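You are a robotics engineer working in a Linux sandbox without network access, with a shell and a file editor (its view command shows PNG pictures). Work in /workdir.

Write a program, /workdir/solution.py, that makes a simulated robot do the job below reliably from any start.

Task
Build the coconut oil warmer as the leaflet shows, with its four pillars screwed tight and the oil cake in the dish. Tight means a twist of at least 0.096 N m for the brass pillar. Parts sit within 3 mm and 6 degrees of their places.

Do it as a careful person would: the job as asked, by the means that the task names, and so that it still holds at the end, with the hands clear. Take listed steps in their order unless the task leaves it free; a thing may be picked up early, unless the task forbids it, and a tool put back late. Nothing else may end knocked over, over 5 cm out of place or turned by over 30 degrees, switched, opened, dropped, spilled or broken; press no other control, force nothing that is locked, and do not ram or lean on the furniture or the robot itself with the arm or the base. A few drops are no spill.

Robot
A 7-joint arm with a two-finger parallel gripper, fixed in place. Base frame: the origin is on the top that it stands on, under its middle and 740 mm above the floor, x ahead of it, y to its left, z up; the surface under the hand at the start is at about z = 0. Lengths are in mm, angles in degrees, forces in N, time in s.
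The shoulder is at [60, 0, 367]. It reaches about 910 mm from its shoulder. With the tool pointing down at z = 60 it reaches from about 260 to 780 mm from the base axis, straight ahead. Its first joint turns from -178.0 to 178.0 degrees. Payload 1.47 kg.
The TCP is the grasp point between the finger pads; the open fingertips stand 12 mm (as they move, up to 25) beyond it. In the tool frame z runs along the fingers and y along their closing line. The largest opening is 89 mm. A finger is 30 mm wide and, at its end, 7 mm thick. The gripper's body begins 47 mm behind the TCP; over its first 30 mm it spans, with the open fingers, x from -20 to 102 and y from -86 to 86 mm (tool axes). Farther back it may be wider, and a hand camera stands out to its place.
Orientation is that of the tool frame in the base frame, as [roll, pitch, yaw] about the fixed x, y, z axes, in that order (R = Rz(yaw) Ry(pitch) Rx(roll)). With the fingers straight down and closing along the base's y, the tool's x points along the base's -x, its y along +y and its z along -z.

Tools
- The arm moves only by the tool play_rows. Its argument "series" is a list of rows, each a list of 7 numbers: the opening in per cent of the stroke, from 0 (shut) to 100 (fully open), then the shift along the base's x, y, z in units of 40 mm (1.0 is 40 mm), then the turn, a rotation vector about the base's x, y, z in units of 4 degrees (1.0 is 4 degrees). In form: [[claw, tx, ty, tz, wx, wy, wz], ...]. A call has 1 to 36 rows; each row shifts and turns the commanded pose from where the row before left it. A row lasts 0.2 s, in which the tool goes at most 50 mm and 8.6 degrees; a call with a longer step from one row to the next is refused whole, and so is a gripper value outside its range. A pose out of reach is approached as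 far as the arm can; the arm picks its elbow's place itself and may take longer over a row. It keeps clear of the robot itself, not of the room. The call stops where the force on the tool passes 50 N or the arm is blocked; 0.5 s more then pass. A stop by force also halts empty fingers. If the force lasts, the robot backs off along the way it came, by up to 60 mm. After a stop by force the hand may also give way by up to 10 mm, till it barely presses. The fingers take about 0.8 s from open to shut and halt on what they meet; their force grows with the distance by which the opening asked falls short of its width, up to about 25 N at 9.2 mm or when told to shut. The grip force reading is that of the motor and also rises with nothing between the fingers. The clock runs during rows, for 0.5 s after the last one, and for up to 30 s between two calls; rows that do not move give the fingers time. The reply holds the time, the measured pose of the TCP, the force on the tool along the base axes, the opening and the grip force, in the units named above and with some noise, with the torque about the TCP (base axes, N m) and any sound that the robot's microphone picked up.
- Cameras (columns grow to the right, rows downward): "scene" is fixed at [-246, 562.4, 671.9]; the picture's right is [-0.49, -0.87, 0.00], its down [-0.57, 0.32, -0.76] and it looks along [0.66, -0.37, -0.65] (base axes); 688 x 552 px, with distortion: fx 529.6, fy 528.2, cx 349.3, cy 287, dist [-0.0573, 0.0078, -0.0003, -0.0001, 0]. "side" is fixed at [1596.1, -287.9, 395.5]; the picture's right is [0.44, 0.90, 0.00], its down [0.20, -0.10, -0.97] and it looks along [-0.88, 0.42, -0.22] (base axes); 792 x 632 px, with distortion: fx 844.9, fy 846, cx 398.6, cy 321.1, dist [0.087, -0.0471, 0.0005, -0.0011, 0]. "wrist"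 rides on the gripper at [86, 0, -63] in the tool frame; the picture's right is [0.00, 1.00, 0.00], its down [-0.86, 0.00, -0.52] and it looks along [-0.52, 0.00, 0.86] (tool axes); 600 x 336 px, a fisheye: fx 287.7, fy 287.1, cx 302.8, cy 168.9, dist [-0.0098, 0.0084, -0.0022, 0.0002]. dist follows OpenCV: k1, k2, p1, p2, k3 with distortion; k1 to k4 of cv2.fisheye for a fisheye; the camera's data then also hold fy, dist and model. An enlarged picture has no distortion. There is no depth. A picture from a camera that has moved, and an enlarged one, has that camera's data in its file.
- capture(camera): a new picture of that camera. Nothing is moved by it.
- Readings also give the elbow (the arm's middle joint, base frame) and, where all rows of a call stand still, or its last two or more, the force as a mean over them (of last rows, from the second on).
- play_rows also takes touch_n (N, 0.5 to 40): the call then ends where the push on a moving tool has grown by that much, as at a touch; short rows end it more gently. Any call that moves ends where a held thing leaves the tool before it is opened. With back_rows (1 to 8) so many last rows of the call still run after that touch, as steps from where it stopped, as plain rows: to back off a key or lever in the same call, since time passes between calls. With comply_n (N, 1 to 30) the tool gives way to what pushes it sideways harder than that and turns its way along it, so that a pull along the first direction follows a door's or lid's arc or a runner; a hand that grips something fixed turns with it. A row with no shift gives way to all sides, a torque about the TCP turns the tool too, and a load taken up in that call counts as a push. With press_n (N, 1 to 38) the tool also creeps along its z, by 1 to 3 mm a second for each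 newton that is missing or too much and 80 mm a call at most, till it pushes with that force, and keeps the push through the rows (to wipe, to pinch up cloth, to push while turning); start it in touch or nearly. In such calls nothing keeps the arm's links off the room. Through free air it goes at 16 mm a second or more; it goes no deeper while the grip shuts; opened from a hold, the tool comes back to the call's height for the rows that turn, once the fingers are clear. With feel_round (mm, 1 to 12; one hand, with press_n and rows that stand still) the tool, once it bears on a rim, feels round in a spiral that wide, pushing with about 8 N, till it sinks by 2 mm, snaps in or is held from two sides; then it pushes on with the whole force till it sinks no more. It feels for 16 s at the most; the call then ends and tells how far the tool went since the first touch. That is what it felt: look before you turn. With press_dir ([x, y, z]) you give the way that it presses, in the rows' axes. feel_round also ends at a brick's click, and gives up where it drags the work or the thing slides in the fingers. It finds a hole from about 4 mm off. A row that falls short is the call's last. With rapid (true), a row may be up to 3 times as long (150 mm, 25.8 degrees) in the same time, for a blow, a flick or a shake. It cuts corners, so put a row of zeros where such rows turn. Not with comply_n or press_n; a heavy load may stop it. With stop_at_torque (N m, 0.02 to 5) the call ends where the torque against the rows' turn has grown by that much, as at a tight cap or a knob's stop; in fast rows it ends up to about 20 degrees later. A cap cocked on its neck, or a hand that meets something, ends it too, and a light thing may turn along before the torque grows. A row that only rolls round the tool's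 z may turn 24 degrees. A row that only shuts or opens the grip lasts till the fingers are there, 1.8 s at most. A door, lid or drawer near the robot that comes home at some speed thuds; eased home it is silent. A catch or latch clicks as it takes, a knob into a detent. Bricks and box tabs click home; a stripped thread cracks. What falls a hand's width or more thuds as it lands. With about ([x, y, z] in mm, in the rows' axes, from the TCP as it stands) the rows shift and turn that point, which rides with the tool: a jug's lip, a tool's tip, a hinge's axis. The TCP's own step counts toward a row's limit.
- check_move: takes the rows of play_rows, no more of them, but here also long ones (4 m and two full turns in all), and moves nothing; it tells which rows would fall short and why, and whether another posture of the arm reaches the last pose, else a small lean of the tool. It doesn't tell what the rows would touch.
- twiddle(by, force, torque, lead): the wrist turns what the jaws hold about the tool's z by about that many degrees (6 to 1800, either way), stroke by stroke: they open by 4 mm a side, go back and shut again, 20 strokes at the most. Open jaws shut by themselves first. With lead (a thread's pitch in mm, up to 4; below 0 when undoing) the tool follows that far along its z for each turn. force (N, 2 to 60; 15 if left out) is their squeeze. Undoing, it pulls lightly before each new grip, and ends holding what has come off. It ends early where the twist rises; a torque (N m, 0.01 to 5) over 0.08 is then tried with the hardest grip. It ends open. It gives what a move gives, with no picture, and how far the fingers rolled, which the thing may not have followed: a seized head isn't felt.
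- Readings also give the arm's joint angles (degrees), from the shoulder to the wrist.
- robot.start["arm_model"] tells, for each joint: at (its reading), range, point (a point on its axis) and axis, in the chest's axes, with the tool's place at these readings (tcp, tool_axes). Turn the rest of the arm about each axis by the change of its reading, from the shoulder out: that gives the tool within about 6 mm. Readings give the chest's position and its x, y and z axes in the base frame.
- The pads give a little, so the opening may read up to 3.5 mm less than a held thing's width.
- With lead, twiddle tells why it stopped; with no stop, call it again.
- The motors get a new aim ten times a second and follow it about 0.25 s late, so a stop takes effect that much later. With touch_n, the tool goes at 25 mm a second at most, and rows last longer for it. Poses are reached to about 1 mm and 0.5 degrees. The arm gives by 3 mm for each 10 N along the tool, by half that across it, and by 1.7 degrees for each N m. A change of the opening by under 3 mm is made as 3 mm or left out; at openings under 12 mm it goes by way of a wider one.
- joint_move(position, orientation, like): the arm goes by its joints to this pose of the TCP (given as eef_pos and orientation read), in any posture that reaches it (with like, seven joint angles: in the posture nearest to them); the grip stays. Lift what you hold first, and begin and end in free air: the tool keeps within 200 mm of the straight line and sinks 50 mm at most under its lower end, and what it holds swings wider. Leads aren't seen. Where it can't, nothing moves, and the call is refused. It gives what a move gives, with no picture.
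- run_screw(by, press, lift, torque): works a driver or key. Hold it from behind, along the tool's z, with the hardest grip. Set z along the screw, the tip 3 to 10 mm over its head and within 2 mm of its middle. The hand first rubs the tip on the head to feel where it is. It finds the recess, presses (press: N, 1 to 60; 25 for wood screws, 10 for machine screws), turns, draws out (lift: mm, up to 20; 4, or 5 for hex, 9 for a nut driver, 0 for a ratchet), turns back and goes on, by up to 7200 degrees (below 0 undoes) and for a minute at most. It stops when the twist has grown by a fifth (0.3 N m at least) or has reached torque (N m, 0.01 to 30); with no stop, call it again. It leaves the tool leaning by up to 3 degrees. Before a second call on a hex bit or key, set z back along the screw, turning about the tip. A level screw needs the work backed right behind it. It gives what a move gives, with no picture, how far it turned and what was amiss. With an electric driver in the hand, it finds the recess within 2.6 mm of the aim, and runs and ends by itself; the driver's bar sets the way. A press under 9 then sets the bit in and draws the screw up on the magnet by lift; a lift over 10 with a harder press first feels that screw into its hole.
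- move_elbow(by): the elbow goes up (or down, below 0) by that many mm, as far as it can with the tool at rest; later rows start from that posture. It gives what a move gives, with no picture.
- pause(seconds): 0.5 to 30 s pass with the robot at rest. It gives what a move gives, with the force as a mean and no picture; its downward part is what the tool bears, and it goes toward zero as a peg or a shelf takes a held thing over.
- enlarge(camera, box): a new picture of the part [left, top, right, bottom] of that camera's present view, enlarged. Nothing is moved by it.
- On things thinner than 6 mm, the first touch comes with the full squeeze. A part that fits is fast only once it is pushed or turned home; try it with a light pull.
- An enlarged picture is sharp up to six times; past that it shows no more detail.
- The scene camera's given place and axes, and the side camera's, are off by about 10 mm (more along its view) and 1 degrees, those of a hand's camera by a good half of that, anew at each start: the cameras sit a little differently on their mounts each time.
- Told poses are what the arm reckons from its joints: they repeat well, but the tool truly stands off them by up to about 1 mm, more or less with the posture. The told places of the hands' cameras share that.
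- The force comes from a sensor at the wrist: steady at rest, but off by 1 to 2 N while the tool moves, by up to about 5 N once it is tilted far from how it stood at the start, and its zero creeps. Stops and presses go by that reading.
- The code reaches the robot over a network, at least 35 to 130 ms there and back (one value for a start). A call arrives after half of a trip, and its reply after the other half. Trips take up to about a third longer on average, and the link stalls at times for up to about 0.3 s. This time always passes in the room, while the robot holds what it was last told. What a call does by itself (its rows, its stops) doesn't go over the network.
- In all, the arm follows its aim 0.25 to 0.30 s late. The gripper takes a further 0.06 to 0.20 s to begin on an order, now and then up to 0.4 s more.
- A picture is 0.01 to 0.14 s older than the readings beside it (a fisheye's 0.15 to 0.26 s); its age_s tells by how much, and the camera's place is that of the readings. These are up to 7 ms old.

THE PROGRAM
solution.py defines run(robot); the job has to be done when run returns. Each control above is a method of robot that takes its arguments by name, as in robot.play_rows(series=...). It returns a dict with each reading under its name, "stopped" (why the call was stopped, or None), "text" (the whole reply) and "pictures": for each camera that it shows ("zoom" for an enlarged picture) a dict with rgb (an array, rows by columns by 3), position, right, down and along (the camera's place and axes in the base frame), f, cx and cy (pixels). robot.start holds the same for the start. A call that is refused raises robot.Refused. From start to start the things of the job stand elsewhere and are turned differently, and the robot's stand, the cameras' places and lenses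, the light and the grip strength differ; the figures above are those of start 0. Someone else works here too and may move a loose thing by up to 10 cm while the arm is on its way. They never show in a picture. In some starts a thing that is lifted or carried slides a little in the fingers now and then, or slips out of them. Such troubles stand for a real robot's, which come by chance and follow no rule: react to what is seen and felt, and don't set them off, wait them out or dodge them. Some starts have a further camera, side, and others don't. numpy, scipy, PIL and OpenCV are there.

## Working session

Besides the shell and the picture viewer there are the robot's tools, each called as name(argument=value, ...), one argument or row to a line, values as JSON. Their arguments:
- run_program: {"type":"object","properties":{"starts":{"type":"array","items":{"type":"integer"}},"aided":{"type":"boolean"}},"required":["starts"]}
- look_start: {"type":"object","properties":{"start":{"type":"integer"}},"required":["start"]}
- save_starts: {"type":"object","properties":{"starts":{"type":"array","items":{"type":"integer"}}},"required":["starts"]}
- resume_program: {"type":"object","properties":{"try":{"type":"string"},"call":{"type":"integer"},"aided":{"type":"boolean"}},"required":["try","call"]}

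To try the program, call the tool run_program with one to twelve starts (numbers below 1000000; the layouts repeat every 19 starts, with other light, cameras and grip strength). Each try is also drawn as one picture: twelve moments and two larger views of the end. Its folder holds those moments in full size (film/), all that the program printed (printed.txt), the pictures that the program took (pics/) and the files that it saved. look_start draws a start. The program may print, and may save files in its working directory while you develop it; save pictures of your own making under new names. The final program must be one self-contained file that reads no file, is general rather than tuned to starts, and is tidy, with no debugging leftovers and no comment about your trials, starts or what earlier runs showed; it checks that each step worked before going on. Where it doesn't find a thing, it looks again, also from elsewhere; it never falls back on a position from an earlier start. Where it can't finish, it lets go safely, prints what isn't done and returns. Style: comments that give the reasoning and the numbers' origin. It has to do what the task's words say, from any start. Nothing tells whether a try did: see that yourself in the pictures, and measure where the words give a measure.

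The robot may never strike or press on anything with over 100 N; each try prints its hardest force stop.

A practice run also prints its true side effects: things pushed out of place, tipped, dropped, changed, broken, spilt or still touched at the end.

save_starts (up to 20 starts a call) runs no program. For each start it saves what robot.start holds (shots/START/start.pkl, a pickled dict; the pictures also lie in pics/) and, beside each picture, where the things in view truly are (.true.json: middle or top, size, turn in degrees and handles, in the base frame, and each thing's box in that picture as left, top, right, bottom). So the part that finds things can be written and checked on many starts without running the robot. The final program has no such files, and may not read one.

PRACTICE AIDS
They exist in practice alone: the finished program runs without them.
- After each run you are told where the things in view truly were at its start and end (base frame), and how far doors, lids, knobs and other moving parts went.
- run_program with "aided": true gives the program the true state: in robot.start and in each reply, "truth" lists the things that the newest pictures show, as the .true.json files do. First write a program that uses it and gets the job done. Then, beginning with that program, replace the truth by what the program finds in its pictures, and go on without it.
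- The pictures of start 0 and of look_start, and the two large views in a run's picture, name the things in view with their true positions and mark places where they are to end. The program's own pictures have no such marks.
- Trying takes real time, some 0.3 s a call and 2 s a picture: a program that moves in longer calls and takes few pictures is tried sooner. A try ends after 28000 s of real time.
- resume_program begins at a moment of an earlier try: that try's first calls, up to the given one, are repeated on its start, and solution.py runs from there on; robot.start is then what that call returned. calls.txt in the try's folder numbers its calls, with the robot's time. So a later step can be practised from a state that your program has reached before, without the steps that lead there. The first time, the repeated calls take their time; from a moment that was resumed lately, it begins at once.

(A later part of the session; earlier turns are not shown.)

```bash
cd /workdir/dev; cat p3.py; cat m36.txt; cat meas.py
```

```text
# ------------------------------------------------------------------------------ the arm

SHOULDER = np.array([60.0, 0.0, 367.0])
UPPER_ARM, FOREARM = 297.7, 351.2       # from the arm model: shoulder to elbow to wrist
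FOREARM_CRANK = 12.7                    # and the angle of the forearm's roll axis to that line


def tool_turn(yaw, tilt=0.0):
    """Fingers down and camera toward `yaw`; a tilt leans the fingers that way too."""
    return turn(z=yaw) @ turn(y=-tilt) @ turn(x=180)


def polar(pose):
    """A tool pose as radius, azimuth and height, yaw from that azimuth, and two tilts."""
    azimuth = heading(pose[:3, 3] - SHOULDER)
    roll, pitch, yaw = Rotation.from_matrix((pose @ turn(x=180))[:3, :3]).as_euler("xyz", True)
    radius = np.linalg.norm(pose[:2, 3] - SHOULDER[:2])
    return np.array([radius, azimuth, pose[2, 3], wrap(yaw - azimuth), -pitch, roll])


def from_polar(radius, azimuth, height, yaw=0.0, tilt=0.0, roll=0.0):
    place = SHOULDER * [1, 1, 0] + radius * toward(azimuth) + [0, 0, height]
    return shift(*place) @ tool_turn(azimuth + yaw, tilt) @ turn(x=roll)


def posture(pose):
    """Elbow, wrist and the wrist's bend, in and sideways, with the elbow up; None if out of reach.

    The wrist lies 247 mm behind the TCP and 76 mm in toward the shoulder. It can be 135
    to 649 mm from the shoulder and bend in by 97 degrees, and the last joint turns 175
    degrees either way. A wall may be close behind the stand, so the elbow must stay over that.
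    """
    _, azimuth, _, yaw, _, _ = polar(pose)
    along, outward = pose[:3, 2], toward(azimuth)
    aside = outward - (outward @ along) * along
    wrist = pose[:3, 3] - 247 * along - 76 * aside / np.linalg.norm(aside)
    span = np.linalg.norm(wrist - SHOULDER)
    off_base = 140 - 115 * ramp(wrist[2], 450, 570)
    if not 155 < span < 643 or (wrist - SHOULDER) @ outward < off_base or abs(yaw) > 162:
        return None
    line = (wrist - SHOULDER) / span
    outward, across = toward(heading(line)), toward(heading(line) + 90)
    up = UP - line[2] * line
    run = (UPPER_ARM ** 2 - FOREARM ** 2 + span ** 2) / (2 * span)
    elbow = SHOULDER + run * line + np.sqrt(UPPER_ARM ** 2 - run ** 2) * up / np.linalg.norm(up)
    pitches = [heading([-link[2], link @ outward]) for link in (wrist - elbow, along)]
    bend = pitches[0] - FOREARM_CRANK - pitches[1]
    if bend > 95 or (elbow - SHOULDER) @ outward < -105:
        return None
    # The forearm rolls to lean the tool sideways, and the last joint has to make up for that.
    # With the wrist nearly straight or bent out, it would roll over and fling the elbow aside.
    side = np.degrees(np.arcsin(along @ across))
    if abs(side) > 3:
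        roll = heading([abs(bend), side * np.sign(bend)])
        limit = 70 if bend > 0 and np.hypot(bend, side) > 18 else 33
        if abs(roll) > limit or abs(yaw + 1.3 * roll) > 163:
            return None
    return elbow, wrist, bend, side


def blend(start, end, share):
    pose = turn(*share * turn_between(start, end)) @ start
    pose[:3, 3] = start[:3, 3] + share * (end[:3, 3] - start[:3, 3])
    return pose


def stride(start, end):
    """How far the hand's outer parts go between two polar poses: sideways, and in all."""
    change = end - start
    arc = np.radians(change[..., 1]) * (start[..., 0] + end[..., 0]) / 2
    sideways = np.hypot(change[..., 0], arc) + 1.7 * np.linalg.norm(change[..., 3:], axis=-1)
    return sideways, np.hypot(sideways, change[..., 2])


class Arm:
    """Moves the arm through poses and takes its pictures."""

    def __init__(self, robot):
        self.robot, self.hand = robot, Thing("hand")
        self.lens = robot.start["pictures"]["wrist"]
        # The TCP's readings stand off the camera's told places by a fixed mm or so.
        self.offset = (told_pose(self.lens) @ inverse(CAMERA))[:3, 3] - robot.start["eef_pos"]
        self._read(robot.start)
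        self.aim, self.claw, self.mount = self.pose, 100.0, np.eye(4)

    @property
    def pose(self):
        return self.hand.pose

    @property
    def opening(self):
        return self.reading["width"]

    def _read(self, reading):
        self.reading, pose = reading, shift(*self.offset + reading["eef_pos"])
        pose[:3, :3] = Rotation.from_euler("xyz", reading["orientation"], degrees=True).as_matrix()
        self.hand.put(pose)
        return reading

    def act(self, control, **arguments):
        """Runs a control that leaves the tool where it sees fit."""
        reply = self._read(getattr(self.robot, control)(**arguments))
        self.aim = self.pose
        return reply

    def _rows(self, poses):
        return [[self.claw, *((b[:3, 3] - a[:3, 3]) / 40).tolist(), *(turn_between(a, b) / 4).tolist()]
                for a, b in zip(poses, poses[1:])]

    def reaches(self, path):
        """The arm's own word on a path, which is thinned to the rows that one call takes."""
        series = self._rows([self.aim] + thin(path[::-1], 36)[::-1])
        return "every row is in reach" in self.robot.check_move(series=series)["text"]

    def follow(self, path, step=40.0, **guard):
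        """Goes along a path, `step` mm a row and gently at its ends. Returns why it stopped, if so."""
        path = [self.aim] + path
        lengths = np.cumsum([0] + [1e-6 + max(np.linalg.norm(b[:3, 3] - a[:3, 3]) / step,
                                              np.linalg.norm(turn_between(a, b)) / 8)
                                   for a, b in zip(path, path[1:])])
        paces = np.ones(int(lengths[-1]) + 1)
        if step > 10:
            paces = np.r_[0.3, 0.7, paces[1:], 0.6, 0.3, 0.1] if lengths[-1] > 0.2 else paces
        marks = np.interp(np.cumsum(paces) / paces.sum() * lengths[-1], lengths, range(len(path)))
        legs = np.minimum(marks.astype(int), len(path) - 2)
        rows = self._rows([self.aim] + [blend(path[i], path[i + 1], mark - i)
                                        for i, mark in zip(legs, marks)])
        for first in range(0, len(rows), 36):
            stopped = self.act("play_rows", series=rows[first:first + 36], **guard)["stopped"]
            if stopped:
                return stopped
        # The joints stick by some tenths of a mm, so only half of what is left is a lasting error.
        if apart(self.pose, path[-1]) < 2:
            self.aim = blend(path[-1], self.pose, 0.5)
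        return None

    def go(self, path, step=40.0, **guard):
        """Like `follow`, but it has to arrive. After a press the arm's own aim is some mm off."""
        for way in (path, path[-1:], path[-1:]):
            stopped = self.follow(way, step, **guard)
            if stopped:
                raise Trouble(f"a move was stopped: {stopped}")
            if apart(self.pose, path[-1]) < 2.5:
                return
        raise Trouble("the arm fell short of a pose")

    def elbow_aside(self):
        return abs((self.reading["elbow"] - SHOULDER) @ toward(polar(self.pose)[1] + 90))

    def cruise(self, path, step):
        """Goes along a path through free air, and keeps the elbow from drifting toward the wall.

        False if the elbow won't come back up, which means that a joint has flipped over.
        """
        def steady(pose):
            links = posture(pose)
            return links and abs(links[2]) > 20 and abs(links[3]) < 6

        # It drifts when the tool is swung, turned or tilted, as the joints share that among them.
        change = np.abs(polar(path[-1]) - polar(self.aim))
        pieces = max(change[1] / 40, 0 if all(map(steady, path)) else change[3:].sum() / 25)
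        for piece in np.array_split(path, min(int(pieces) + 1, len(path))):
            self.go(list(piece), step)
            if self.elbow_aside() > 50:
                self.act("move_elbow", by=100)
                if self.elbow_aside() > 140:
                    return False
        return True

    def settle(self, pose, points):
        """Goes to a pose nearby till these points of the tool frame are within 0.35 mm in plan."""
        for _ in range(4):
            self.go([pose])
            if np.abs(carry(self.pose, points) - carry(pose, points))[:, :2].max() < 0.35:
                break

    def grip(self, opening):
        """Opens the fingers so wide, or shuts them with all their force if told 0."""
        claw = float(np.clip(100 * opening / OPEN, 0, 100))
        if claw != self.claw:
            self.claw = claw
            self._read(self.robot.play_rows(series=[[claw, 0, 0, 0, 0, 0, 0]]))

    def rest(self):
        """Waits till a picture, which is up to 0.26 s old, shows the arm standing still."""
        self._read(self.robot.pause(seconds=0.5))

    def _view(self, picture):
        self.hand.put(told_pose(picture) @ inverse(CAMERA))
        balls = hand_balls(self.opening)
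        balls[:, :3] = carry(self.pose, balls[:, :3])
        return View(picture, self.mount, balls)

    def wide_view(self):
        return self._view(self.robot.capture(camera="wrist")["pictures"]["wrist"])

    def close_up(self, thing, margin):
        """An enlarged picture of a thing's place and so many mm round it; None if out of view."""
        ring = [(thing.radius + margin) * toward(angle) + [0, 0, z]
                for angle in range(0, 360, 30) for z in (-margin / 2, thing.height + margin / 2)]
        return self.enlarge(carry(thing.pose, np.array(ring)))

    def enlarge(self, points):
        pixels = project(self.lens, self.pose @ CAMERA @ self.mount, points)
        # Beyond 45 degrees from its axis an enlarged picture would be stretched out of use.
        low, high = np.clip([pixels.min(0), pixels.max(0)], [70, 0], [530, 336])
        if (high - low).min() < 15:
            return None
        reply = self.robot.enlarge(camera="wrist", box=[*low.tolist(), *high.tolist()])
        return self._view(reply["pictures"]["zoom"])
71 429 195 -45 409 216 27 409 216 35 409 215 48 409 215 102 409 215 117 409 214 119 408 215 147 509 162 84 461 115 78 474 215 65 409 150 65 344 216 65 410 280 65 135
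72 487 249 -90 487 277 27 486 276 35 487 277 48 487 277 102 487 278 117 486 278 119 488 278 147 521 169 84 453 168 78 533 231 65 441 231 65 441 323 65 533 323 65 90
73 510 126 95 512 98 27 512 97 35 513 98 48 512 98 102 512 98 117 511 98 119 512 98 147 469 203 84 538 208 78 463 140 65 554 148 65 562 56 65 470 49 65 95
74 388 -167 -154 413 -155 27 414 -155 35 414 -155 48 413 -154 102 414 -155 117 414 -155 119 415 -155 147 331 -232 84 300 -170 78 391 -216 65 352 -133 65 435 -93 65 474 -176 65 116
75 465 282 179 493 281 27 493 281 35 494 281 48 492 282 102 491 281 117 489 282 119 490 282 147 384 249 84 385 317 78 446 236 65 448 328 65 540 326 65 538 234 65 89
76 425 219 -92 427 247 27 426 247 35 427 247 48 427 247 102 427 247 117 427 247 119 427 247 147 456 137 84 388 140 78 471 199 65 379 203 65 382 294 65 474 291 65 -2
77 356 235 178 384 234 27 383 234 35 384 235 48 383 234 102 384 234 117 384 233 119 384 235 147 274 204 84 277 273 78 336 190 65 339 282 65 431 279 65 428 187 65 178
78 433 284 73 425 257 27 425 257 35 425 259 48 426 258 102 425 258 117 426 257 119 425 258 147 423 370 84 489 351 78 395 315 65 483 288 65 456 200 65 368 227 65 -107
79 421 105 -174 449 108 27 449 108 35 449 109 48 449 108 102 450 108 117 451 108 119 449 108 147 345 62 84 338 129 78 409 57 65 398 149 65 490 159 65 500 67 65 -174
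import numpy as np,sys
# slate x y yaw | cup tealight chimney plate dish cake lid brush dipper pillars*4 (x y z) | plate yaw
Z=dict(cup=27,tealight=35,chimney=48,plate=102,dish=117,cake=119,lid=147,brush=84,dipper=78,p1=65,p2=65,p3=65,p4=65)
for line in open(sys.argv[1]):
    v=np.array(line.replace(',',' ').split(),float); s,(x,y,a),P,py=int(v[0]),v[1:4],v[4:43].reshape(13,3),v[43]
    c,n=np.cos(np.radians(a)),np.sin(np.radians(a)); L=(P[:,:2]-[x,y])@np.array([[c,-n],[n,c]]); out={}
    for (k,z),l,p in zip(Z.items(),L,P):
        goals=[(80,34)] if k=='brush' else [(80,-34)] if k=='dipper' else [(-28+i,j) for i in(46,-46) for j in(46,-46)] if k[1].isdigit() else [(-28,0)]
        out[k]=min(np.linalg.norm([*(l-g),p[2]-z]) for g in goals)
    k=max(out,key=out.get); print(s,'worst',k,round(out[k],1),'mm; plate turn',(py-a+45)%90-45)
```

```bash
cd /workdir/dev; cat p1.py
```

```text
"""Builds the coconut oil warmer, guided by the wrist camera and the wrist's force sensor.

Every part is described by a few upright solids. The same solids give the edges that are
fitted to enlarged pictures, tell what hides what, and keep the hand clear of things.
The parts fit with about 1 mm of play, so the camera's mount is first measured on the
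slate, and each part is looked at before it is gripped, in the fingers and once let go.

Lengths are in mm and angles in degrees. A pose is a 4 x 4 matrix in the base frame.
"""
import contextlib
import heapq
from itertools import chain, combinations, compress, islice, product

import cv2
import numpy as np
from scipy.optimize import least_squares
from scipy.sparse.csgraph import dijkstra
from scipy.spatial.transform import Rotation


class Trouble(Exception):
    """A step went wrong in a way that a new attempt may mend."""


# ------------------------------------------------------------------------------ poses

UP = np.array([0.0, 0.0, 1.0])
inverse = np.linalg.inv


def shift(x=0.0, y=0.0, z=0.0):
    pose = np.eye(4)
    pose[:3, 3] = x, y, z
    return pose


def turn(x=0.0, y=0.0, z=0.0):
    """The pose that turns by this rotation vector."""
    pose = np.eye(4)
    pose[:3, :3] = cv2.Rodrigues(np.radians([float(x), float(y), float(z)]))[0]
    return pose


def nudge(change):
    """Three shifts and a rotation vector as a pose."""
    return shift(*change[:3]) @ turn(*change[3:])


def turn_between(start, end):
    return Rotation.from_matrix(end[:3, :3] @ start[:3, :3].T).as_rotvec(degrees=True)


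def apart(one, other):
    return np.linalg.norm(one[:3, 3] - other[:3, 3])


def alike(one, other, distance, angle):
    return apart(one, other) < distance and np.linalg.norm(turn_between(one, other)) < angle


def carry(pose, points):
    return points @ pose[:3, :3].T + pose[:3, 3]


def heading(vector):
    return np.degrees(np.arctan2(vector[1], vector[0]))


def toward(angle):
    return np.array([np.cos(np.radians(angle)), np.sin(np.radians(angle)), 0.0])


def wrap(angle):
    return (angle + 180) % 360 - 180


def lean(pose):
    """How far a part's axis is from upright."""
    return np.degrees(np.arccos(np.clip(pose[2, 2], -1, 1)))


def level(pose):
    """Whether a part is taken to rest flat: on its foot, its side or its head."""
    return abs((lean(pose) + 45) % 90 - 45) < 0.01


def lying(pose):
    return 45 < lean(pose) < 135


def ramp(value, low, high):
    return np.clip((value - low) / (high - low), 0, 1)


def thin(items, most):
    return items[::len(items) // most + 1]


def best(trials):
    """Of some tuples, the one that begins with the highest score."""
    return max(trials, key=lambda trial: trial[0])


# ------------------------------------------------------------------------------ parts

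class Solid:
    """An upright prism between two heights, with round holes (x, y, radius) through it.

    `size` is a radius or the two half lengths of an oblong. A solid that is not `sharp`
    only stands for a volume: no edges of it are looked for. A `rim` shows all round.
    """

    def __init__(self, size, low, high, at=(0, 0), bore=0, holes=(), sharp=True, rim=False):
        self.size, self.low, self.high, self.sharp, self.rim = size, low, high, sharp, rim
        self.at = np.array(at, float)
        self.holes = [(*at, bore)] if bore else holes
        self.radius = np.linalg.norm(size)

    def footprint(self, points):
        """Signed distance from the ground plan, holes left aside."""
        x, y = points[..., 0] - self.at[0], points[..., 1] - self.at[1]
        if np.isscalar(self.size):
            return np.hypot(x, y) - self.size
        return self._meet(np.abs(x) - self.size[0], np.abs(y) - self.size[1])

    def distance(self, points):
        side = self.footprint(points)
        for x, y, radius in self.holes:
            side = np.maximum(side, radius - np.hypot(points[..., 0] - x, points[..., 1] - y))
        height = points[..., 2]
        return self._meet(side, np.maximum(self.low - height, height - self.high))

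    @staticmethod
    def _meet(a, b):
        return np.hypot(np.maximum(a, 0), np.maximum(b, 0)) + np.minimum(np.maximum(a, b), 0)

    def _walls(self):
        """Points round the ground plan and its holes, each with its outward normal."""
        circles = [(x, y, radius, -1) for x, y, radius in self.holes]
        if np.isscalar(self.size):
            circles.append((*self.at, self.size, 1))
        else:
            for axis, side in product((0, 1), (1, -1)):
                normal, run = side * np.eye(2)[axis], np.eye(2)[1 - axis] * self.size
                steps = np.linspace(-0.94, 0.94, int(run.sum() / 2.5))[:, None]
                yield self.at + normal * self.size + steps * run, np.tile(normal, (len(steps), 1))
        for x, y, radius, side in circles:
            angles = np.linspace(0, 2 * np.pi, int(8 + 2.2 * radius), endpoint=False)
            spokes = np.column_stack([np.cos(angles), np.sin(angles)])
            yield [x, y] + radius * spokes, side * spokes

    def skin(self):
        """Points all over the outer wall, no more than 10 mm apart."""
        ring = np.vstack([points for points, _ in self._walls()])[::2]
        heights = np.linspace(self.low, self.high, int((self.high - self.low) / 10) + 2)
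        return np.vstack([np.column_stack([ring, np.full(len(ring), z)]) for z in heights])

    def contour(self, eye):
        """Points and tangents of the edges where the surface turns away from the eye.

        Edges between two faces in sight are left out, since chamfers blur them.
        """
        points, normals = (np.vstack(part) for part in zip(*self._walls()))
        facing = ((eye[:2] - points) * normals).sum(1) > 0
        tangents = np.column_stack([-normals[:, 1], normals[:, 0], np.zeros(len(points))])
        for height, cap_seen in ((self.high, eye[2] > self.high), (self.low, eye[2] < self.low)):
            keep = (facing != cap_seen) | (self.rim and cap_seen)
            yield np.column_stack([points[keep], np.full(keep.sum(), height)]), tangents[keep]
        away = np.linalg.norm(eye[:2] - self.at)
        if np.isscalar(self.size) and away > 2 * self.size and self.high - self.low > 5:
            count = max(6, int(self.high - self.low) // 4)
            heights = np.linspace(self.low + 1.5, self.high - 1, count)[:, None]
            spread = np.degrees(np.arccos(self.size / away))
            for side in (spread, -spread):
                foot = [*self.at, 0] + self.size * toward(heading(eye[:2] - self.at) + side)
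                yield foot + heights * UP, np.tile(UP, (count, 1))


# The parts' sizes, as measured in calibrated close-ups. A part's origin is the middle of
# its underside, except that the slate's is on the table and its x points at the sockets.
SLATE_TOP = 20.0
RING = (-28, 0)
CORNERS = [(46, 46), (46, -46), (-46, -46), (-46, 46)]
STUDS = [(RING[0] + x, y) for x, y in CORNERS]
SOCKETS = {"dipper": (80, -34), "brush": (80, 34)}      # as the leaflet's last picture shows
RACK_PLACES = [("pillar", -56, -28), ("pillar", 0, -28), ("pillar", 56, -28),
               ("pillar", -56, 28), ("brush", 0, 28), ("dipper", 56, 28)]
RACK_FLOOR = 5.0
REST_TOP = 12.0
SHAPES = {
    "slate": [Solid((105, 75), 3, 19), Solid((102, 72), 10, SLATE_TOP, sharp=False),
              Solid(24.8, SLATE_TOP, 24, RING, bore=22.8)]
    + [Solid(3, SLATE_TOP, 28.8, at) for at in STUDS]
    + [Solid(10.5, SLATE_TOP, 46, at, bore=7.5) for at in SOCKETS.values()],
    "rack": [Solid((80, 50), 0, 22)],
    # The plate lies on two strips, which may run along either of its sides.
    "rest": [Solid(size, 0, REST_TOP - 0.5, at, sharp=False) for side in (33, -33)
             for size, at in (((5, 64), (side, 0)), ((64, 5), (0, side)))],
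    "pillar": [Solid(9, 0.4, 77.6), Solid(4, 78, 87.5), Solid(2.6, 87.5, 89, sharp=False)],
    "cup": [Solid(21.7, 1, 14, bore=20, rim=True), Solid(21, 0, 6, sharp=False)],
    "tealight": [Solid(18.3, 0.3, 17), Solid(17.7, 18, 18, rim=True)],
    "chimney": [Solid(29, 0, 56, bore=25.8, rim=True)],
    "plate": [Solid((59, 59), 0.7, 7.3, holes=[(0, 0, 23.2)] + [(*at, 4.8) for at in CORNERS])],
    "dish": [Solid(28.9, 11.7, 41.7, bore=24.9), Solid(21.5, 1.2, 10),
             Solid(28, 10.5, 14, sharp=False)],
    "cake": [Solid(19.9, 2.2, 17.2), Solid(18, 0, 2, sharp=False)],
    "lid": [Solid(24, 0, 5, sharp=False), Solid(28.9, 6, 8.8), Solid(18, 8, 11, sharp=False),
            Solid(8, 14, 28)],
    "dipper": [Solid(6.5, 0, 87), Solid(10.4, 87.8, 112.2), Solid(6, 84, 115, sharp=False)],
    "brush": [Solid(6.9, 0, 84.5), Solid(6.2, 84.5, 100.5), Solid(7.8, 102, 118, sharp=False),
              Solid(4, 127.5, 128)],
    # The leaflet's frame lies in its leaning sheet: y runs up it, and its easel is below z = 0.
    "leaflet": [Solid((210, 153), 0, 0, (0, 153), rim=True),
                Solid((210, 153), -170, 0, (0, 153), sharp=False)],
    # The robot's own stand: the platform, the drum under it, the pole and the first link.
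    "stand": [Solid((134, 174), 68, 102, (5, 43), sharp=False), Solid(130, 0, 68, sharp=False),
              Solid(34, 100, 1500, (-100, 180), sharp=False),
              Solid(68, 100, 430, (60, 0), sharp=False)],
}
LEAFLET_LEAN = 30.0
REVERSIBLE = ("chimney", "plate", "cake")        # alike at both ends


class Thing:
    """A shape and its pose. What stands on another thing, or is held, moves with it."""

    def __init__(self, kind, pose=None, on=None):
        self.kind, self.on, self.local = kind, on, pose
        self.last_seen, self.likely = None, []      # where to look for it, should it get lost
        self.fallen = False                         # then it may lie in any attitude
        self.solids = SHAPES.get(kind, [])
        self.radius = max([np.linalg.norm(s.at) + s.radius for s in self.solids], default=0)
        self.height = max([s.high for s in self.solids], default=0)
        self.round = all(np.isscalar(solid.size) for solid in self.solids)
        # From half the lean that would topple it, a part falls back on its foot.
        self.safe_lean = heading([self.height / 2, self.radius]) / 2

    @property
    def pose(self):
        """None while it isn't known where the thing is."""
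        if self.on is None or self.local is None:
            return self.local
        return None if self.on.pose is None else self.on.pose @ self.local

    def put(self, pose, on=None):
        self.on = on
        self.local = pose if on is None else inverse(on.pose) @ pose

    def lose(self):
        self.last_seen = self.middle()
        self.fallen |= self.on is not None
        self.put(None)

    def trade(self, twin):
        """Changes roles with a thing of the same kind."""
        self.__dict__, twin.__dict__ = twin.__dict__, self.__dict__

    def rides(self, other):
        return self is other or (self.on is not None and self.on.rides(other))

    def middle(self):
        return carry(self.pose, np.array([0, 0, self.height / 2]))

    def skin(self):
        return np.vstack([solid.skin() for solid in self.solids])

    def balls(self, pose, radius):
        """Its skin at a pose as rows of x, y, z and radius, to be kept clear along with the hand."""
        skin = carry(pose, self.skin()[::2])
        return np.column_stack([skin, np.full(len(skin), radius)])

    def end_for_end(self):
        return self.pose @ shift(z=self.height) @ turn(x=180)

    def freedom(self, margin):
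        """The reach and pivot for a fit that keeps its height, which one picture tells poorly."""
        yaw = 8 if 20 < lean(self.pose) < 160 else 5 * (not self.round)
        return [margin, margin, 0, 0, 0, yaw], shift(*self.middle())


def clearance(things, points, limit=60.0):
    """Each point's distance from the nearest of the things, up to a limit."""
    nearest = np.full(points.shape[:-1], limit)
    for thing in things:
        local = carry(inverse(thing.pose), points)
        near = np.hypot(local[..., 0], local[..., 1]) < thing.radius + limit
        near &= local[..., 2] < thing.height + limit
        if thing.solids and near.any():
            distances = np.min([solid.distance(local[near]) for solid in thing.solids], 0)
            nearest[near] = np.minimum(nearest[near], distances)
    return nearest


# ------------------------------------------------------------------------------ the hand

OPEN = 88.8
CAMERA = shift(86.3, 0, -63.5) @ turn(y=-31.16) @ turn(z=90)      # as told, in the tool frame


def crank_angle(opening):
    """The fingers ride on 55 mm cranks, which stand straight at an opening of 17.9 mm."""
    return np.arcsin((opening / 2 - 8.94) / 55)


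def fingertip(opening):
    """How far the fingertips stand beyond the TCP: 12 mm when open, 25 at the most."""
    return 55 * np.cos(crank_angle(opening)) - 30


def hand_balls(opening):
    """The hand as rows of x, y, z and radius in the tool frame, after its pictures."""
    def block(radius, *spans):
        axes = [np.linspace(a, b, int(np.ceil(abs(b - a) / max(5, radius))) + 1) for a, b in spans]
        return [(*centre, radius) for centre in product(*axes)]

    def rod(radius, start, end):
        count = int(np.linalg.norm(np.subtract(end, start)) / radius) + 2
        return [(*centre, radius) for centre in np.linspace(start, end, count)]

    face, tip = opening / 2, fingertip(opening)
    bend = crank_angle(opening) + np.radians(29.5)
    knuckle = (0, 35 + 50 * np.sin(bend), -90.7 + 50 * np.cos(bend))
    half = (block(2, (-13, 13), (face + 2, face + 5), (tip - 8, tip - 2))
            + block(6.5, (-9, 9), (face + 6.5, face + 6.5), (tip - 40, tip - 15))
            + block(10, (-6, 6), (face + 11, face + 11), (tip - 46, tip - 46))
            + rod(10, (0, face + 11, tip - 46), knuckle) + rod(10, knuckle, (0, 35, -90.7))
            + block(10, (-11, 11), (8, 42), (-57, -57))
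            + block(20, (-9, 9), (15, 31), (-90, -90)) + block(20, (-18, 18), (14, 28), (-130, -130))
            + block(8, (-51, -43), (5, 13), (-120, -89)))
    half = np.array(half)
    middle = rod(12, (78, 0, -73), (38, 0, -128)) + [(*CAMERA[:3, 3], 19), (93, 0, -74, 20)]
    return np.vstack([half, half * [1, -1, 1, 1], middle, rod(45, (0, 0, -170), (0, 0, -260))])
```

```bash
cd /workdir/dev; cat p4.py
```

```text
# ------------------------------------------------------------------------------ keeping clear

ROOM = 22.0             # kept round the hand on its way, for what the shapes leave out
OVER_LOOSE = 175.0      # a TCP this high clears the racked brush (133 mm) with the fingertips


class World:
    """What stands where, and how much room it leaves."""

    def __init__(self, hand):
        self.hand = hand
        self.loose = [Thing(kind) for kind in LOOKS]
        fixtures = [Thing("leaflet"), Thing("rest"), Thing("stand", np.eye(4))]
        self.things = self.loose + fixtures
        for kind, x, y in RACK_PLACES:
            self.things.append(Thing(kind, shift(x, y, RACK_FLOOR), self["rack"]))
        self.table = []         # places where things have lain, so where the table surely is

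    def __getitem__(self, kind):
        return next(thing for thing in self.things if thing.kind == kind)

    @property
    def held(self):
        return next((thing for thing in self.things if thing.on is self.hand), None)

    def known(self, but=None):
        """The things whose poses are known, without `but` and what rides on it."""
        return [thing for thing in self.things if thing.pose is not None and not thing.rides(but)]

    def fit(self, views, thing, reach, pivot=None):
        riders = [other for other in self.things if other is not thing and other.rides(thing)]
        return match(views, thing, riders, self.known(but=thing), reach, pivot)

    def gap(self, part, move=0):
        """A part's least distance from the other things, were it moved so; below 0 if sunk in one."""
        return clearance(self.known(but=part), carry(part.pose, part.skin()) + move).min()

    def credit(self, views, wides, part):
        """How well some pictures bear out a fallen part's pose; 0 if it can't be lying so."""
        pose, others = part.pose, self.known(but=part)
        skin = carry(pose, part.skin())
        body = part.middle() + 0.7 * (skin - part.middle())
        touches = abs(min(self.gap(part), skin[:, 2].min())) < 4
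        rests = touches and np.median(clearance(others, body)) > 0
        colours = np.concatenate([wide.share(colour_of(part), body[None])[0][~wide.hidden(body, others)]
                                  for wide in wides])
        seen = [len(view.outline([part], others)[0]) for view in views]
        whole = [len(view.outline([part], [])[0]) for view in views]
        # A scrap of an outline fits anywhere, so a third of it must be in sight.
        if (not (rests or any(alike(pose, known, 10, 20) for known in part.likely))
                or 3 * sum(seen) <= sum(whole) or colours.sum() <= -0.3 * len(colours)):
            return 0
        # Pictures from different postures disagree by a mm or so.
        supports = []
        for view in views:
            supports.append(self.fit([view], part, [1, 1, 0, 0, 0, 0], shift(*part.middle())))
            part.put(pose)
        doubt = 0.05 * (not level(pose))        # a freer fit matches more easily
        if lean(pose) > 135:
            # Upside down is the least likely, and then the underside has to look plain.
            foot = min(part.solids, key=lambda solid: solid.low).radius
            ring = carry(pose, np.array([0.8 * foot * toward(angle) for angle in range(0, 360, 10)]))
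            doubt += 0.04 + 0.6 * np.mean([view.on_edge(ring) for view in views])
        return np.average(supports, weights=seen) - doubt

    def fit_fallen(self, views, wides, part, guess):
        """Fits a part first at a guessed height and lean, then freely. Returns credit and pose."""
        part.put(guess)
        self.fit(views, part, *part.freedom(10))
        first = self.credit(views, wides, part), part.pose
        pivot = part.pose @ shift(z=part.height / 2)
        self.fit(views, part, [5, 5, 5, 9, 9, 3 * (not part.round)], pivot)
        return best([first, (self.credit(views, wides, part), part.pose)])

    def room(self, poses, balls, but=()):
        """At each tool pose, the balls' least gap from things and wall, and from the table."""
        centres = np.array([carry(pose, balls[:, :3]) for pose in poses])
        things = [thing for thing in self.known(but=self.hand) if thing not in but]
        gaps, leaflet = clearance(things, centres, 100.0), self["leaflet"].pose
        if leaflet is not None:
            # The leaflet has its back to the wall, which is 290 mm or more behind its foot.
            behind = (centres - leaflet[:3, 3]) @ toward(heading(leaflet[:, 0]) + 90)
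            gaps = np.minimum(gaps, 280 - behind)
        return (gaps - balls[:, 3]).min(1), (centres[..., 2] - balls[:, 3]).min(1)

    def arm_fits(self, poses):
        """Whether the poses are in reach, with the forearm, of 55 mm radius, clear of things."""
        postures = [posture(pose) for pose in poses]
        if not all(postures):
            return False
        elbows, wrists, _, _ = zip(*postures)
        return clearance(self.known(but=self.hand), np.linspace(elbows, wrists, 8), 66.0).min() > 65

    def routes(self, start, goal, balls, cramped):
        """Clear ways between two tool poses, each as a list of legs, the best first.

        The legs join points over either end and in the middle of the arm's reach, where the
        tool can turn and tilt freely. A load is carried low, in case it slips. The empty
        hand rather goes over the tallest loose thing, in case that has been moved.
        A `cramped` way, as from under the stand's platform, may wind and makes do with less room.
        """
        a, b = polar(start), polar(goal)
        nodes = [end + [0, 0, rise, 0, 0, 0] for rise in range(0, 220, 24) for end in (a, b)]
        for share, radius, height in product((0, 0.5, 1), (330, 440, 560), range(150, 420, 50)):
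            node = a + share * (b - a)
            nodes.append(np.r_[radius, node[1], height, node[3:]])
        # A tilted tool may have to be righted, or brought into the arm's plane, before it turns.
        for end, rise, kept in product((a, b), (48, 120, 192), ((1, 0, 0), (0, 1, 0), (0, 0, 0))):
            if np.hypot(*end[4:]) > 15:
                nodes += [np.r_[out, end[1], end[2] + rise, end[3:] * kept] for out in (end[0], 480)]
        if cramped:
            spread = [-50, -16, 0, 0, -12, 0], [90, 16, 140, 0, 12, 0]
            scatter = np.random.default_rng(0).uniform(*spread, (70, 6))
            nodes += [*a + scatter, *b + scatter]

        def gaps(poses):
            return np.minimum(*self.room(poses, balls))

        # Near its ends a way may be as tight as they are, and has to open out from there.
        leaving, arriving = np.minimum(gaps([start, goal]) - 1, 6)
        if arriving < -3:
            return

        def clear(steps):
            poses = [from_polar(*step) for step in steps]
            needed = np.minimum(leaving + stride(a, steps)[0] / 2, arriving + stride(b, steps)[0] / 2)
            inner = [pose for pose in poses if not alike(pose, start, 30, 15)]
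            return ((not inner or self.arm_fits(inner))
                    and (gaps(poses) >= np.minimum(needed, ROOM / 3 if cramped else ROOM)).all())

        nodes = np.array(nodes[:2] + [node for node in nodes[2:] if clear(node[None])])
        sideways, lengths = stride(nodes[:, None], nodes)
        heights = (nodes[:, None, 2] + nodes[:, 2]) / 2
        toll = heights / 150 if self.held else 2 * ramp(OVER_LOOSE - heights, 0, 50)
        costs, legs = lengths + toll * sideways + 30, {}
        while True:
            totals, onward = dijkstra(costs, indices=1, return_predecessors=True)
            if np.isinf(totals[0]):
                return
            hops, here = [], 0
            while here != 1:
                hops.append((here, onward[here]))
                here = onward[here]
            for i, j in hops:
                if (i, j) not in legs:
                    steps = np.linspace(nodes[i], nodes[j], int(lengths[i, j] / 12) + 2)
                    legs[i, j] = [from_polar(*step) for step in steps[1:]] if clear(steps) else None
            blocked = [hop for hop in hops if legs[hop] is None]
            if not blocked:
                yield [legs[hop] for hop in hops]
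            for i, j in blocked or [max(hops, key=lambda hop: lengths[hop])]:
                costs[i, j] = costs[j, i] = np.inf

    def free_spots(self):
        """Bare places between those where things have lain, roomy and in easy reach."""
        spots = np.array([a + share * (b - a) for a, b in combinations(self.table, 2)
                          for share in np.linspace(0, 1, 9)])
        gaps = np.min([clearance(self.known(but=self.hand), spots + [0, 0, z], 110.0)
                       for z in (8, 80)], 0)
        radii = np.linalg.norm((spots - SHOULDER)[:, :2], axis=1)
        # The tool leans outward more easily far from the shoulder, and inward near it.
        for radius in (520, 420, 520, 420):
            spot = spots[(gaps - np.maximum(np.abs(radii - radius) - 30, 0) / 2).argmax()]
            yield spot
            gaps[np.linalg.norm(spots - spot, axis=1) < 70] = -np.inf


# ------------------------------------------------------------------------------ looking about

SURE = 0.65             # right fits bear out 0.75 or more of their edges, wrong ones under 0.6


class Scout:
    """Takes the arm from place to place, and keeps the world's poses true to its pictures."""

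    def __init__(self, robot, arm, world):
        self.arm, self.world, self.slate = arm, world, world["slate"]
        self.calibrated = False
        # The scene camera is aimed at the middle of the work, well clear of the walls.
        scene = robot.start["pictures"]["scene"]
        place, along = np.array(scene["position"]), np.array(scene["along"])
        self.middle = heading(place - along * place[2] / along[2] - SHOULDER)

    def try_travel(self, goal, opening=OPEN):
        """Goes to a pose and comes to rest there. False, and no move, if there is no clear way."""
        arm, load = self.arm, self.world.held
        balls = np.vstack([hand_balls(arm.opening),
                           load.balls(load.local, 1) if load else hand_balls(opening)])
        routes = [self.world.routes(arm.aim, goal, balls, cramped) for cramped in (False, True)]
        for legs in chain(*(islice(ways, 10) for ways in routes)):
            if arm.reaches(sum(legs, [])):
                if load is None:
                    arm.claw = 100 * opening / OPEN
                if not all(arm.cruise(leg, 32.0 if load else 45.0) for leg in legs):
                    self.unfold()
                    raise Trouble("the arm got twisted on its way")
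                arm.rest()
                return True
        return False

    def travel(self, goal, opening=OPEN):
        if not self.try_travel(goal, opening):
            raise Trouble("there is no clear way for the arm")

    @staticmethod
    def lookout(radius, azimuth, yaw=0.0):
        """A pose from which the camera looks down on a place from about 0.5 m."""
        return from_polar(np.interp(radius, [150, 700], [375, 590]), azimuth, 400, yaw,
                          tilt=np.interp(radius, [150, 560], [8, 31]) * (yaw == 0))

    def lookouts(self, near=None):
        """Those with room for the hand: over a place and to either side of it, or else all round."""
        if near is None:
            poses = [self.lookout(radius, self.middle + aside)
                     for aside in (0, 25, -25, 55, -55, 85, -85) for radius in (230, 640)]
        else:
            radius, azimuth = polar(shift(*near))[:2]
            poses = [self.lookout(radius, azimuth + 14 * side, 70 * side) for side in (0, 1, -1)]
        return list(compress(poses, self.world.room(poses, hand_balls(OPEN))[0] > 2 * ROOM))

    def stand_back(self, place):
        """Goes where the camera overlooks a place. False if there is no way."""
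        return any(self.try_travel(lookout) for lookout in self.lookouts(place))

    def sight(self, thing, margin=12.0, sway=0.0):
        """Corrects the pose of a thing that may be `margin` off, or lean by `sway` about its foot.

        Returns how well a close-up bears it out; 0, and no change, if it isn't there.
        """
        reach, pivot = ([margin, margin, 0, sway, sway, 0], None) if sway else thing.freedom(margin)
        # Grey on grey and brass on wood show fewer edges. So does, from this side,
        # what was missed before and then turned out to be in its place after all.
        needed = SURE - 0.1 * (thing is self.slate or thing.rides(self.world["rack"]))
        if thing.last_seen is not None and np.linalg.norm(thing.last_seen - thing.middle()) < 2:
            needed -= 0.15
        view, before = self.arm.close_up(thing, margin + 4 + sway), thing.local
        support = self.world.fit([view], thing, reach, pivot) if view else 0
        if support > needed:
            return support
        thing.local = before
        return 0

    def identify(self, pose, kind):
        """Takes a close-up of a patch and gives its place to the thing that fits it best."""
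        world, (colour, _, _, period) = self.world, LOOKS[kind]
        pose = shift(z=REST_TOP * (kind == "plate")) @ pose
        view, trials = self.arm.close_up(Thing(kind, pose), 20), []
        if view is None:
            return
        rivals = [world[kind]] if period else [thing for thing in world.loose if thing.round
                                               and thing.on is None and colour_of(thing) == colour]
        for rival, spin in product(rivals, (0, 180) if period == 180 else (0,)):
            before, rival.local = rival.local, pose @ turn(z=spin)
            support = world.fit([view], rival, [16, 16, 0, 0, 0, 7 * bool(period)])
            if not self.calibrated:
                support = world.fit([view], rival, [3, 3, 14, 2, 2, 1])
            trials.append((support, rival, rival.pose))
            rival.local = before
        support, winner, pose = best(trials)
        if support > SURE and winner.pose is None:
            winner.put(pose)
            world.table.append(pose[:3, 3] * [1, 1, 0])
            if kind == "plate":
                world["rest"].put(shift(z=-REST_TOP) @ pose)

    def spot(self, view, thing):
        """Looks in a wide picture, and closer where it seems so, for a thing upright on the table."""
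        def by_edges():
            """Glare can spoil a colour, but what was moved is within 10 cm of where it stood."""
            if thing.pose is None and thing.round and thing.last_seen is not None:
                model = Thing(thing.kind, shift(*thing.last_seen[:2]))
                around = self.arm.close_up(model, 110)
                if around and match([around], model, [], [], [105, 105, 0, 0, 0, 0]) > SURE:
                    yield model.pose

        for pose in chain(candidates(view, thing.kind), by_edges()):
            covered = view.hidden(pose[None, :3, 3] + [0, 0, 10], self.world.known())[0]
            if thing.pose is None and not covered:
                self.identify(pose, thing.kind)

    def examine(self, part, place):
        """Looks from three sides for a fallen part near a place. Returns the best credit and pose."""
        world, views, wides = self.world, [], []
        span = 50 + np.hypot(part.radius, part.height / 2)
        for lookout in self.lookouts(place):
            view = self.try_travel(lookout) and self.arm.enlarge(
                place + list(product((-span, span), (-span, span), (0, 130))))
            if view:
                if not views:       # in falling it may have pushed the light things there aside
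                    self.review(place, span + 20, GRIPS)
                views.append(view)
                wides.append(self.arm.wide_view())
        if len(views) < 2:
            return 0, None
        poses = [pose for pose in part.likely if np.linalg.norm((pose[:3, 3] - place)[:2]) < span]
        poses += resting_poses(views, wides, part, world.known(), place, 44)
        find = best([world.fit_fallen(views, wides, part, pose) for pose in poses])
        # Its outline is much the same either way round.
        part.put(find[1])
        find = best([find, world.fit_fallen(views, wides, part, part.end_for_end())])
        part.put(None)
        return find

    def spot_fallen(self, wide, part, tried):
        """Looks for a part where its colour shows, and round the place where it was last.

        `tried` gathers what has been examined so far, as credit, pose and place.
        """
        others = [thing for thing in self.world.known() if thing is not self.slate]
        last = part.last_seen * [1, 1, 0]
        places = stray_patches(wide, part, self.slate, others)
        places.sort(key=lambda place: np.linalg.norm(place - last))
        places.insert(int(any(np.linalg.norm(place - last) < 40 for place in places)), last)
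        # On a thing of its own colour it makes no patch.
        for place in places[:4] + [last + 62 * toward(angle) for angle in (0, 180, 90, 270)]:
            if all(np.linalg.norm(place - other) > 25 for _, _, other in tried):
                tried.append((*self.examine(part, place), place))
            # The more places turn out empty, the likelier it is that a weak fit is right.
            credit, pose, _ = best(tried)
            if credit > SURE + 0.04 - 0.012 * min(len(tried), 11):
                part.put(pose)
                part.last_seen = part.middle()
                if part.kind in REVERSIBLE and lean(pose) > 90:
                    part.put(part.end_for_end())
                return

    def search(self, things):
        """Finds those of the things that are missing."""
        def missing():
            return [thing for thing in things if thing.local is None]

        if not missing():
            return
        tried, last = {thing: [] for thing in things}, missing()[0].last_seen
        for lookout in ([] if last is None else self.lookouts(last)) + self.lookouts():
            if not self.try_travel(lookout):
                continue
            view = self.arm.wide_view()
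            for thing in missing():
                if thing.kind in LOOKS and not thing.fallen:
                    self.spot(view, thing)
            for thing in missing():
                if thing.kind in GRIPS and thing.last_seen is not None and self.slate.local is not None:
                    self.spot_fallen(view, thing, tried[thing])
            if not missing():
                return
        raise Trouble(f"the {missing()[0].kind} is nowhere to be seen")

    def review(self, place, reach, kinds):
        """Checks the loose things of these kinds round a place."""
        for thing in self.world.loose:
            if (thing.kind in kinds and thing.on is None and thing.pose is not None
                    and apart(thing.pose, shift(*place)) < reach and not self.sight(thing)):
                thing.likely.append(thing.pose)     # it may only be hidden
                thing.lose()

    def unfold(self):
        """Rises over the leaflet, goes to the middle and takes a plain elbow-up posture there."""
        arm = self.arm
        high, last_joint = polar(arm.pose), arm.reading["joint angles"][6]
        high[2:4] = 400, wrap(high[3] + last_joint) - last_joint
        arm.follow([from_polar(*high)])
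        middle = [400, self.middle, 400, 0, 0, 0]
        arm.follow([from_polar(*step) for step in np.linspace(high, middle, 20)])
        goal = from_polar(*middle)
        arm.act("joint_move", position=(goal[:3, 3] - arm.offset).tolist(),
                orientation=Rotation.from_matrix(goal[:3, :3]).as_euler("xyz", True).tolist(),
                like=[self.middle, -15, 0, 120, 0, 75, 0])

    def calibrate(self):
        """Measures the camera's mount, which is off by up to 12 mm and a degree, on the slate.

        Turning the hand on the spot shows where the camera is about the tool's axis;
        two views from aside show how it is turned.
        """
        arm, slate = self.arm, self.slate
        slate.put(None)
        self.search([slate])
        radius, azimuth = polar(slate.pose)[:2]
        aside, views = np.degrees(80 / radius), []
        for swing, height, yaw in ((aside, 300, 0), (-aside, 300, 0),
                                   (0, 170, 0), (0, 170, -115), (0, 170, 115)):
            self.travel(from_polar(radius, azimuth + swing, height, yaw))
            views.append(arm.close_up(slate, 10))
        for _ in range(2):
            flat = shift(*slate.pose[:2, 3]) @ turn(z=heading(slate.pose[:, 0]))
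            sightings = []
            for view in views:
                slate.put(flat)
                self.world.fit([view], slate, [24, 24, 0, 0, 0, 4])
                if self.world.fit([view], slate, [3, 3, 14, 2, 2, 1]) > SURE:
                    sightings.append((view, slate.pose))
            if len(sightings) < 3:
                break
            mount, miss = measure_mount(sightings, slate)
            for view in views:
                view.mount = mount
        if len(sightings) < len(views) or miss > 0.5:
            raise Trouble("the camera's mount can't be measured")
        arm.mount, self.calibrated = mount, True

    def survey(self):
        """Finds the loose things and the leaflet, which tells where the wall is."""
        views, leaflet = [], self.world["leaflet"]
        for lookout in self.lookouts()[:6]:
            self.travel(lookout)
            views.append(self.arm.wide_view())
            for thing in self.world.loose:
                if thing.pose is None:
                    self.spot(views[-1], thing)
            if len(views) > 1:
                leaflet.put(find_leaflet(views[-2:], self.world.known(but=leaflet)))
            if leaflet.pose is not None:
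                return
        raise Trouble("the leaflet is nowhere to be seen")
```

```bash
cd /workdir/dev; cat tail.py tlog.py mk.sh; ls /workdir/runs | tail -40; ls /workdir/runs/036_start75 | head
```

```text
# ======== practice only
import pickle, traceback, time
np.set_printoptions(legacy='1.25',precision=2,suppress=True,linewidth=200)
_LOG=open('log.txt','w'); _D=[]; _J=[None]; _N=[0]; _E=[0,999,0,0]
def log(*a):
    print(f"{_J[0].arm.reading['t']:6.1f}" if _J[0] else '',*a,file=_LOG,flush=True)
class Spy:
    def __init__(s,r): s.r=r; s.start=r.start; s.Refused=r.Refused
    def __getattr__(s,n):
        def f(**k):
            r=getattr(s.r,n)(**k); _N[0]+=1
            if 'elbow' in r and _J[0] and _J[0].scout.calibrated:
                e=np.array(r['elbow'])-SHOULDER; off=e@toward(heading(r['eef_pos']-SHOULDER)+90); L=_J[0].world['leaflet'].pose; _E[0]=max(_E[0],abs(off)); _E[2]+=n=='move_elbow'; _E[3]=max(_E[3],abs(r['joint angles'][4]))
                if L is not None: _E[1]=min(_E[1],290-(e+SHOULDER-L[:3,3])@toward(heading(L[:,0])+90))
                if abs(off)>80 or abs(r['joint angles'][4])>45: log(f'   #{_N[0]} ELBOW',n,round(off),np.round(r['joint angles']),np.round(r['eef_pos']))
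            if n=='twiddle': log('   joints',np.round(r['joint angles']),round(off))
            if n in('twiddle',) or r.get('stopped') or (n=='check_move' and 'every row is in reach' not in r['text']) or 'sound' in r['text'] or 'feel_round' in k:
                log(f'   #{_N[0]}',n,{a:b for a,b in k.items() if a!='series'},' | '.join(l for l in r['text'].split('\n') if not l.startswith(('chest','elbow','t:','gripper_f','joint','orientation','mean f','torque'))).replace('the force on the tool changed by as much as was asked','TOUCH').replace("; the commanded pose now lies on the row's line, as far along as the tool got",'')[:520])
            return r
        return f
_match=match
def _reg(view):
    if not hasattr(view,'id'): view.id=_N[0]+1000*sum(d['id']%1000==_N[0]%1000 for d in _D); _D.append(dict(id=view.id,pic={**view.picture,'rgb':cv2.imencode('.jpg',view.picture['rgb'],[1,95,cv2.IMWRITE_JPEG_SAMPLING_FACTOR,cv2.IMWRITE_JPEG_SAMPLING_FACTOR_444])[1]},mount=view.mount,balls=view.balls,fits=[],hand=_J[0].arm.pose,width=_J[0].arm.opening))
    return view.id
_X=[]; _rp=resting_poses
def resting_poses(views,wides,part,others,place,reach):
    _X.append(dict(views=[_reg(v) for v in views],wides=[_reg(v) for v in wides],kind=part.kind,likely=list(part.likely),others=[(r.kind,r.pose) for r in others],place=place,t=_J[0].arm.reading['t'])); pickle.dump(_X,open('exam.pkl','wb'))
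    return _rp(views,wides,part,others,place,reach)
def match(views,thing,riders,others,reach,pivot=None):
    p0=thing.pose; s=_match(views,thing,riders,others,reach,pivot); p1=thing.pose; view=views[0]
    if len(views)>1 or list(reach[:3])==[1,1,0]: return s
    F=p0 if pivot is None else pivot; F=np.eye(4) if pivot is None else F
    _reg(view)
    held=thing.on is _J[0].arm.hand
    [d for d in _D if d['id']==view.id][0]['fits'].append(dict(kind=thing.kind,p0=p0,p1=p1,s=s,held=held,reach=list(reach),pivot=pivot,riders=[(r.kind,r.pose) for r in riders],others=[(r.kind,r.pose) for r in others]))
    if reach[0] not in (24,) and not (reach[2]==14) and (thing.on or thing.last_seen is None or s>.55): log(f"   #{view.id} fit {thing.kind}{' HELD' if held else ''} {s:.2f} d",(p1[:3,3]-p0[:3,3])@F[:3,:3],'rot',turn_between(p0,p1)@F[:3,:3],'at',p1[:3,3].round(1),f'lean {lean(p1):.0f}' if lean(p1)>5 else '')
    return s
def _wrap(cls,name,after=None):
    f=getattr(cls,name)
    def g(self,*a,**k):
        t=time.time()
        try: r=f(self,*a,**k)
        except Trouble as e:
            if not hasattr(e,'seen'): e.seen=1; log(f'#{_N[0]}',name,'TROUBLE',str(e)[:90]); print(round(_J[0].arm.reading['t']),name,*[x.kind for x in a if isinstance(x,Thing)],str(e).replace('a move was stopped: stopped in row','')[:40])
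            raise
        o=after(self,*a,r)
        if o is not None: log(f'#{_N[0]}',name,*[x.kind for x in a if isinstance(x,Thing)],o,f'({time.time()-t:.0f}s)')
        return r
    setattr(cls,name,g)
_st=lambda s,*a:f"{polar(s.arm.pose).round(0)} w{s.arm.opening} g{s.arm.reading['gripper_force']} e{(s.arm.reading['elbow']-SHOULDER)@toward(polar(s.arm.pose)[1]+90):.0f}"
_wrap(Job,'choose_grasp',lambda s,p,r:f"{polar(p.pose@r[0]).round()} open {r[1]} theta {180-lean(r[0]):.0f} out {r[2][:3,3].round()}" if r else 'NONE')
_wrap(Job,'choose_seating',lambda s,p,seat,r:f"{polar(s.hand_at(p,seat,*r)).round()} fall {r[1]} {'' if seat.host else 'RELAY'}" if r else 'NONE' if seat.host else None)
_wrap(Scout,'examine',lambda s,p,place,r:f"X{len(_X)-1} {place[:2].round()} "+' '.join(f"{a:.2f}:{carry(P,np.array([0,0,p.height/2])).round()}L{lean(P):.0f}" for a,P in [r] if a))
for n in 'pick drag recover screw_down centre_cake let_go'.split(): _wrap(Job,n,_st)
_S={}
def _done(s,p,seat,r):
    if not r: return None
    _K[0]+=1; _dump(s,p.kind)
    return f"DONE off {(p.pose[:3,3]-seat.pose[:3,3])}"
_K=[0]
def _dump(s,kind):
    W=s.world; ix=lambda t:None if t is None else -1 if t is W.hand else W.things.index(t)
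    st={k:v for k,v in s.robot.start.items() if k!='pictures'}; st['pictures']={k:{a:b for a,b in v.items() if a!='rgb'} for k,v in s.robot.start['pictures'].items()}
    _S[len(_S)]=dict(call=_N[0],kind=kind,done=_K[0],things=[(ix(t.on),t.local,t.likely) for t in W.things],table=W.table,mount=s.arm.mount,start=st); pickle.dump(_S,open('states.pkl','wb'))
_wrap(Job,'advance',_done)
_wrap(Job,'lower',lambda s,part,seat,spin,fall,r:f"{r} off {part.pose[:3,3]-seat.pose[:3,3]} lean {lean(part.pose):.1f} F {s.arm.reading['wrist_force']}")
_wrap(Scout,'calibrate',lambda s,r:f"{s.arm.mount[:3,3]} {turn_between(np.eye(4),s.arm.mount)}")
_wrap(Scout,'try_travel',lambda s,*a:None if a[-1] else f'NO WAY {polar(s.arm.aim).round()} {polar(a[0]).round()}')
_wrap(Scout,'spot_fallen',lambda s,v,p,t,r:'not found' if p.pose is None else f'FOUND {p.middle()} lean {lean(p.pose):.0f}')
_wrap(Job,'prepare',lambda s,r:{t.kind:(*t.pose[:2,3].round().astype(int).tolist(),round(heading(t.pose[:,0]))) for t in s.world.things[:10] if t.pose is not None})
_init=Job.__init__
def _i(self,robot): _init(self,robot); _J[0]=self
Job.__init__=_i
_run=run
def run(robot):
    t=time.time()
    try: _run(Spy(robot))
    except Exception as e:
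        print('END',repr(e)[:200]); log('END',repr(e),[f'{f.name}:{f.lineno}' for f in traceback.extract_tb(e.__traceback__) if f.name not in 'gf'])
        robot.capture(camera='wrist'); robot.capture(camera='scene')
    finally:
        pickle.dump(_D,open('fits.pkl','wb')); print('sim',_J[0].arm.reading['t'],'real',round(time.time()-t),'elbow',np.round(_E),'MB',__import__('resource').getrusage(0).ru_maxrss//1000)

_NM={'slate':'slate base','plate':'top plate','cup':'candle cup','chimney':'glass chimney','dish':'teal dish','lid':'teal lid','tealight':'tealight','cake':'coconut oil cake','leaflet':'leaflet'}
_TR={}
_ga=Spy.__getattr__
def _ga2(s,n):
    f=_ga(s,n)
    def g(**k):
        r=f(**k)
        for t in r.get('truth',[]):
            c=t.get('centre') or t.get('middle')
            if t['name']=='leaflet' and ('leaflet' not in _TR or np.abs(np.subtract(c,_TR['leaflet'])).max()>.4): log('   LEAFLET',c,t.get('yaw'),'est',None if _J[0].world['leaflet'].pose is None else (carry(_J[0].world['leaflet'].pose,np.array([0,153,0])),heading(_J[0].world['leaflet'].pose[:,0])))
            _TR[t['name']]=c
        if n=='play_rows' and _J[0].scout.calibrated and _J[0].world['leaflet'].pose is not None:
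            W=_J[0].world; P=shift(*r['eef_pos']); P[:3,:3]=Rotation.from_euler('xyz',r['orientation'],degrees=True).as_matrix(); b=hand_balls(r['width'])
            g_=(clearance([W['leaflet']],carry(P,b[:,:3]),200.)-b[:,3]); 
            if g_.min()<45: log(f'   #{_N[0]} NEAR leaflet',round(g_.min()),b[g_.argmin()].round(),polar(P).round(),r['wrist_force'],np.round(r['joint angles']),r['elbow'])
        return r
    return g
Spy.__getattr__=_ga2
_wrap(Scout,'sight',lambda s,t,*a:f"{a[-1]:.2f} est-true {(t.middle()[:2]-np.array(_TR[_NM[t.kind]])[:2])} true {_TR[_NM[t.kind]]}" if t.kind in('slate','plate','dish','cake','lid') and _NM[t.kind] in _TR and t.pose is not None else None)
cd /workdir/dev; cat p1.py p2.py p3.py p4.py p5.py > final.py; if [ "$1" = final ]; then cp final.py ../solution.py; else cat final.py tail.py $1 > ../solution.py; fi; python3 -c "exec(open('final.py').read())"
031_start57
031_start58
031_start59
031_start60
032_start55
033_start44
033_start45
033_start46
033_start47
033_start48
033_start49
033_start50
034_start52
034_start53
034_start54
034_start56
034_start57
034_start58
034_start60
035_start61
035_start62
035_start63
035_start64
035_start65
035_start66
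035_start67
035_start68
035_start69
035_start70
036_start71
036_start72
036_start73
036_start74
036_start75
036_start76
036_start77
036_start78
036_start79
037_start71
037_start75
calls.txt
film
film.png
pics
printed.txt
solution.py
```

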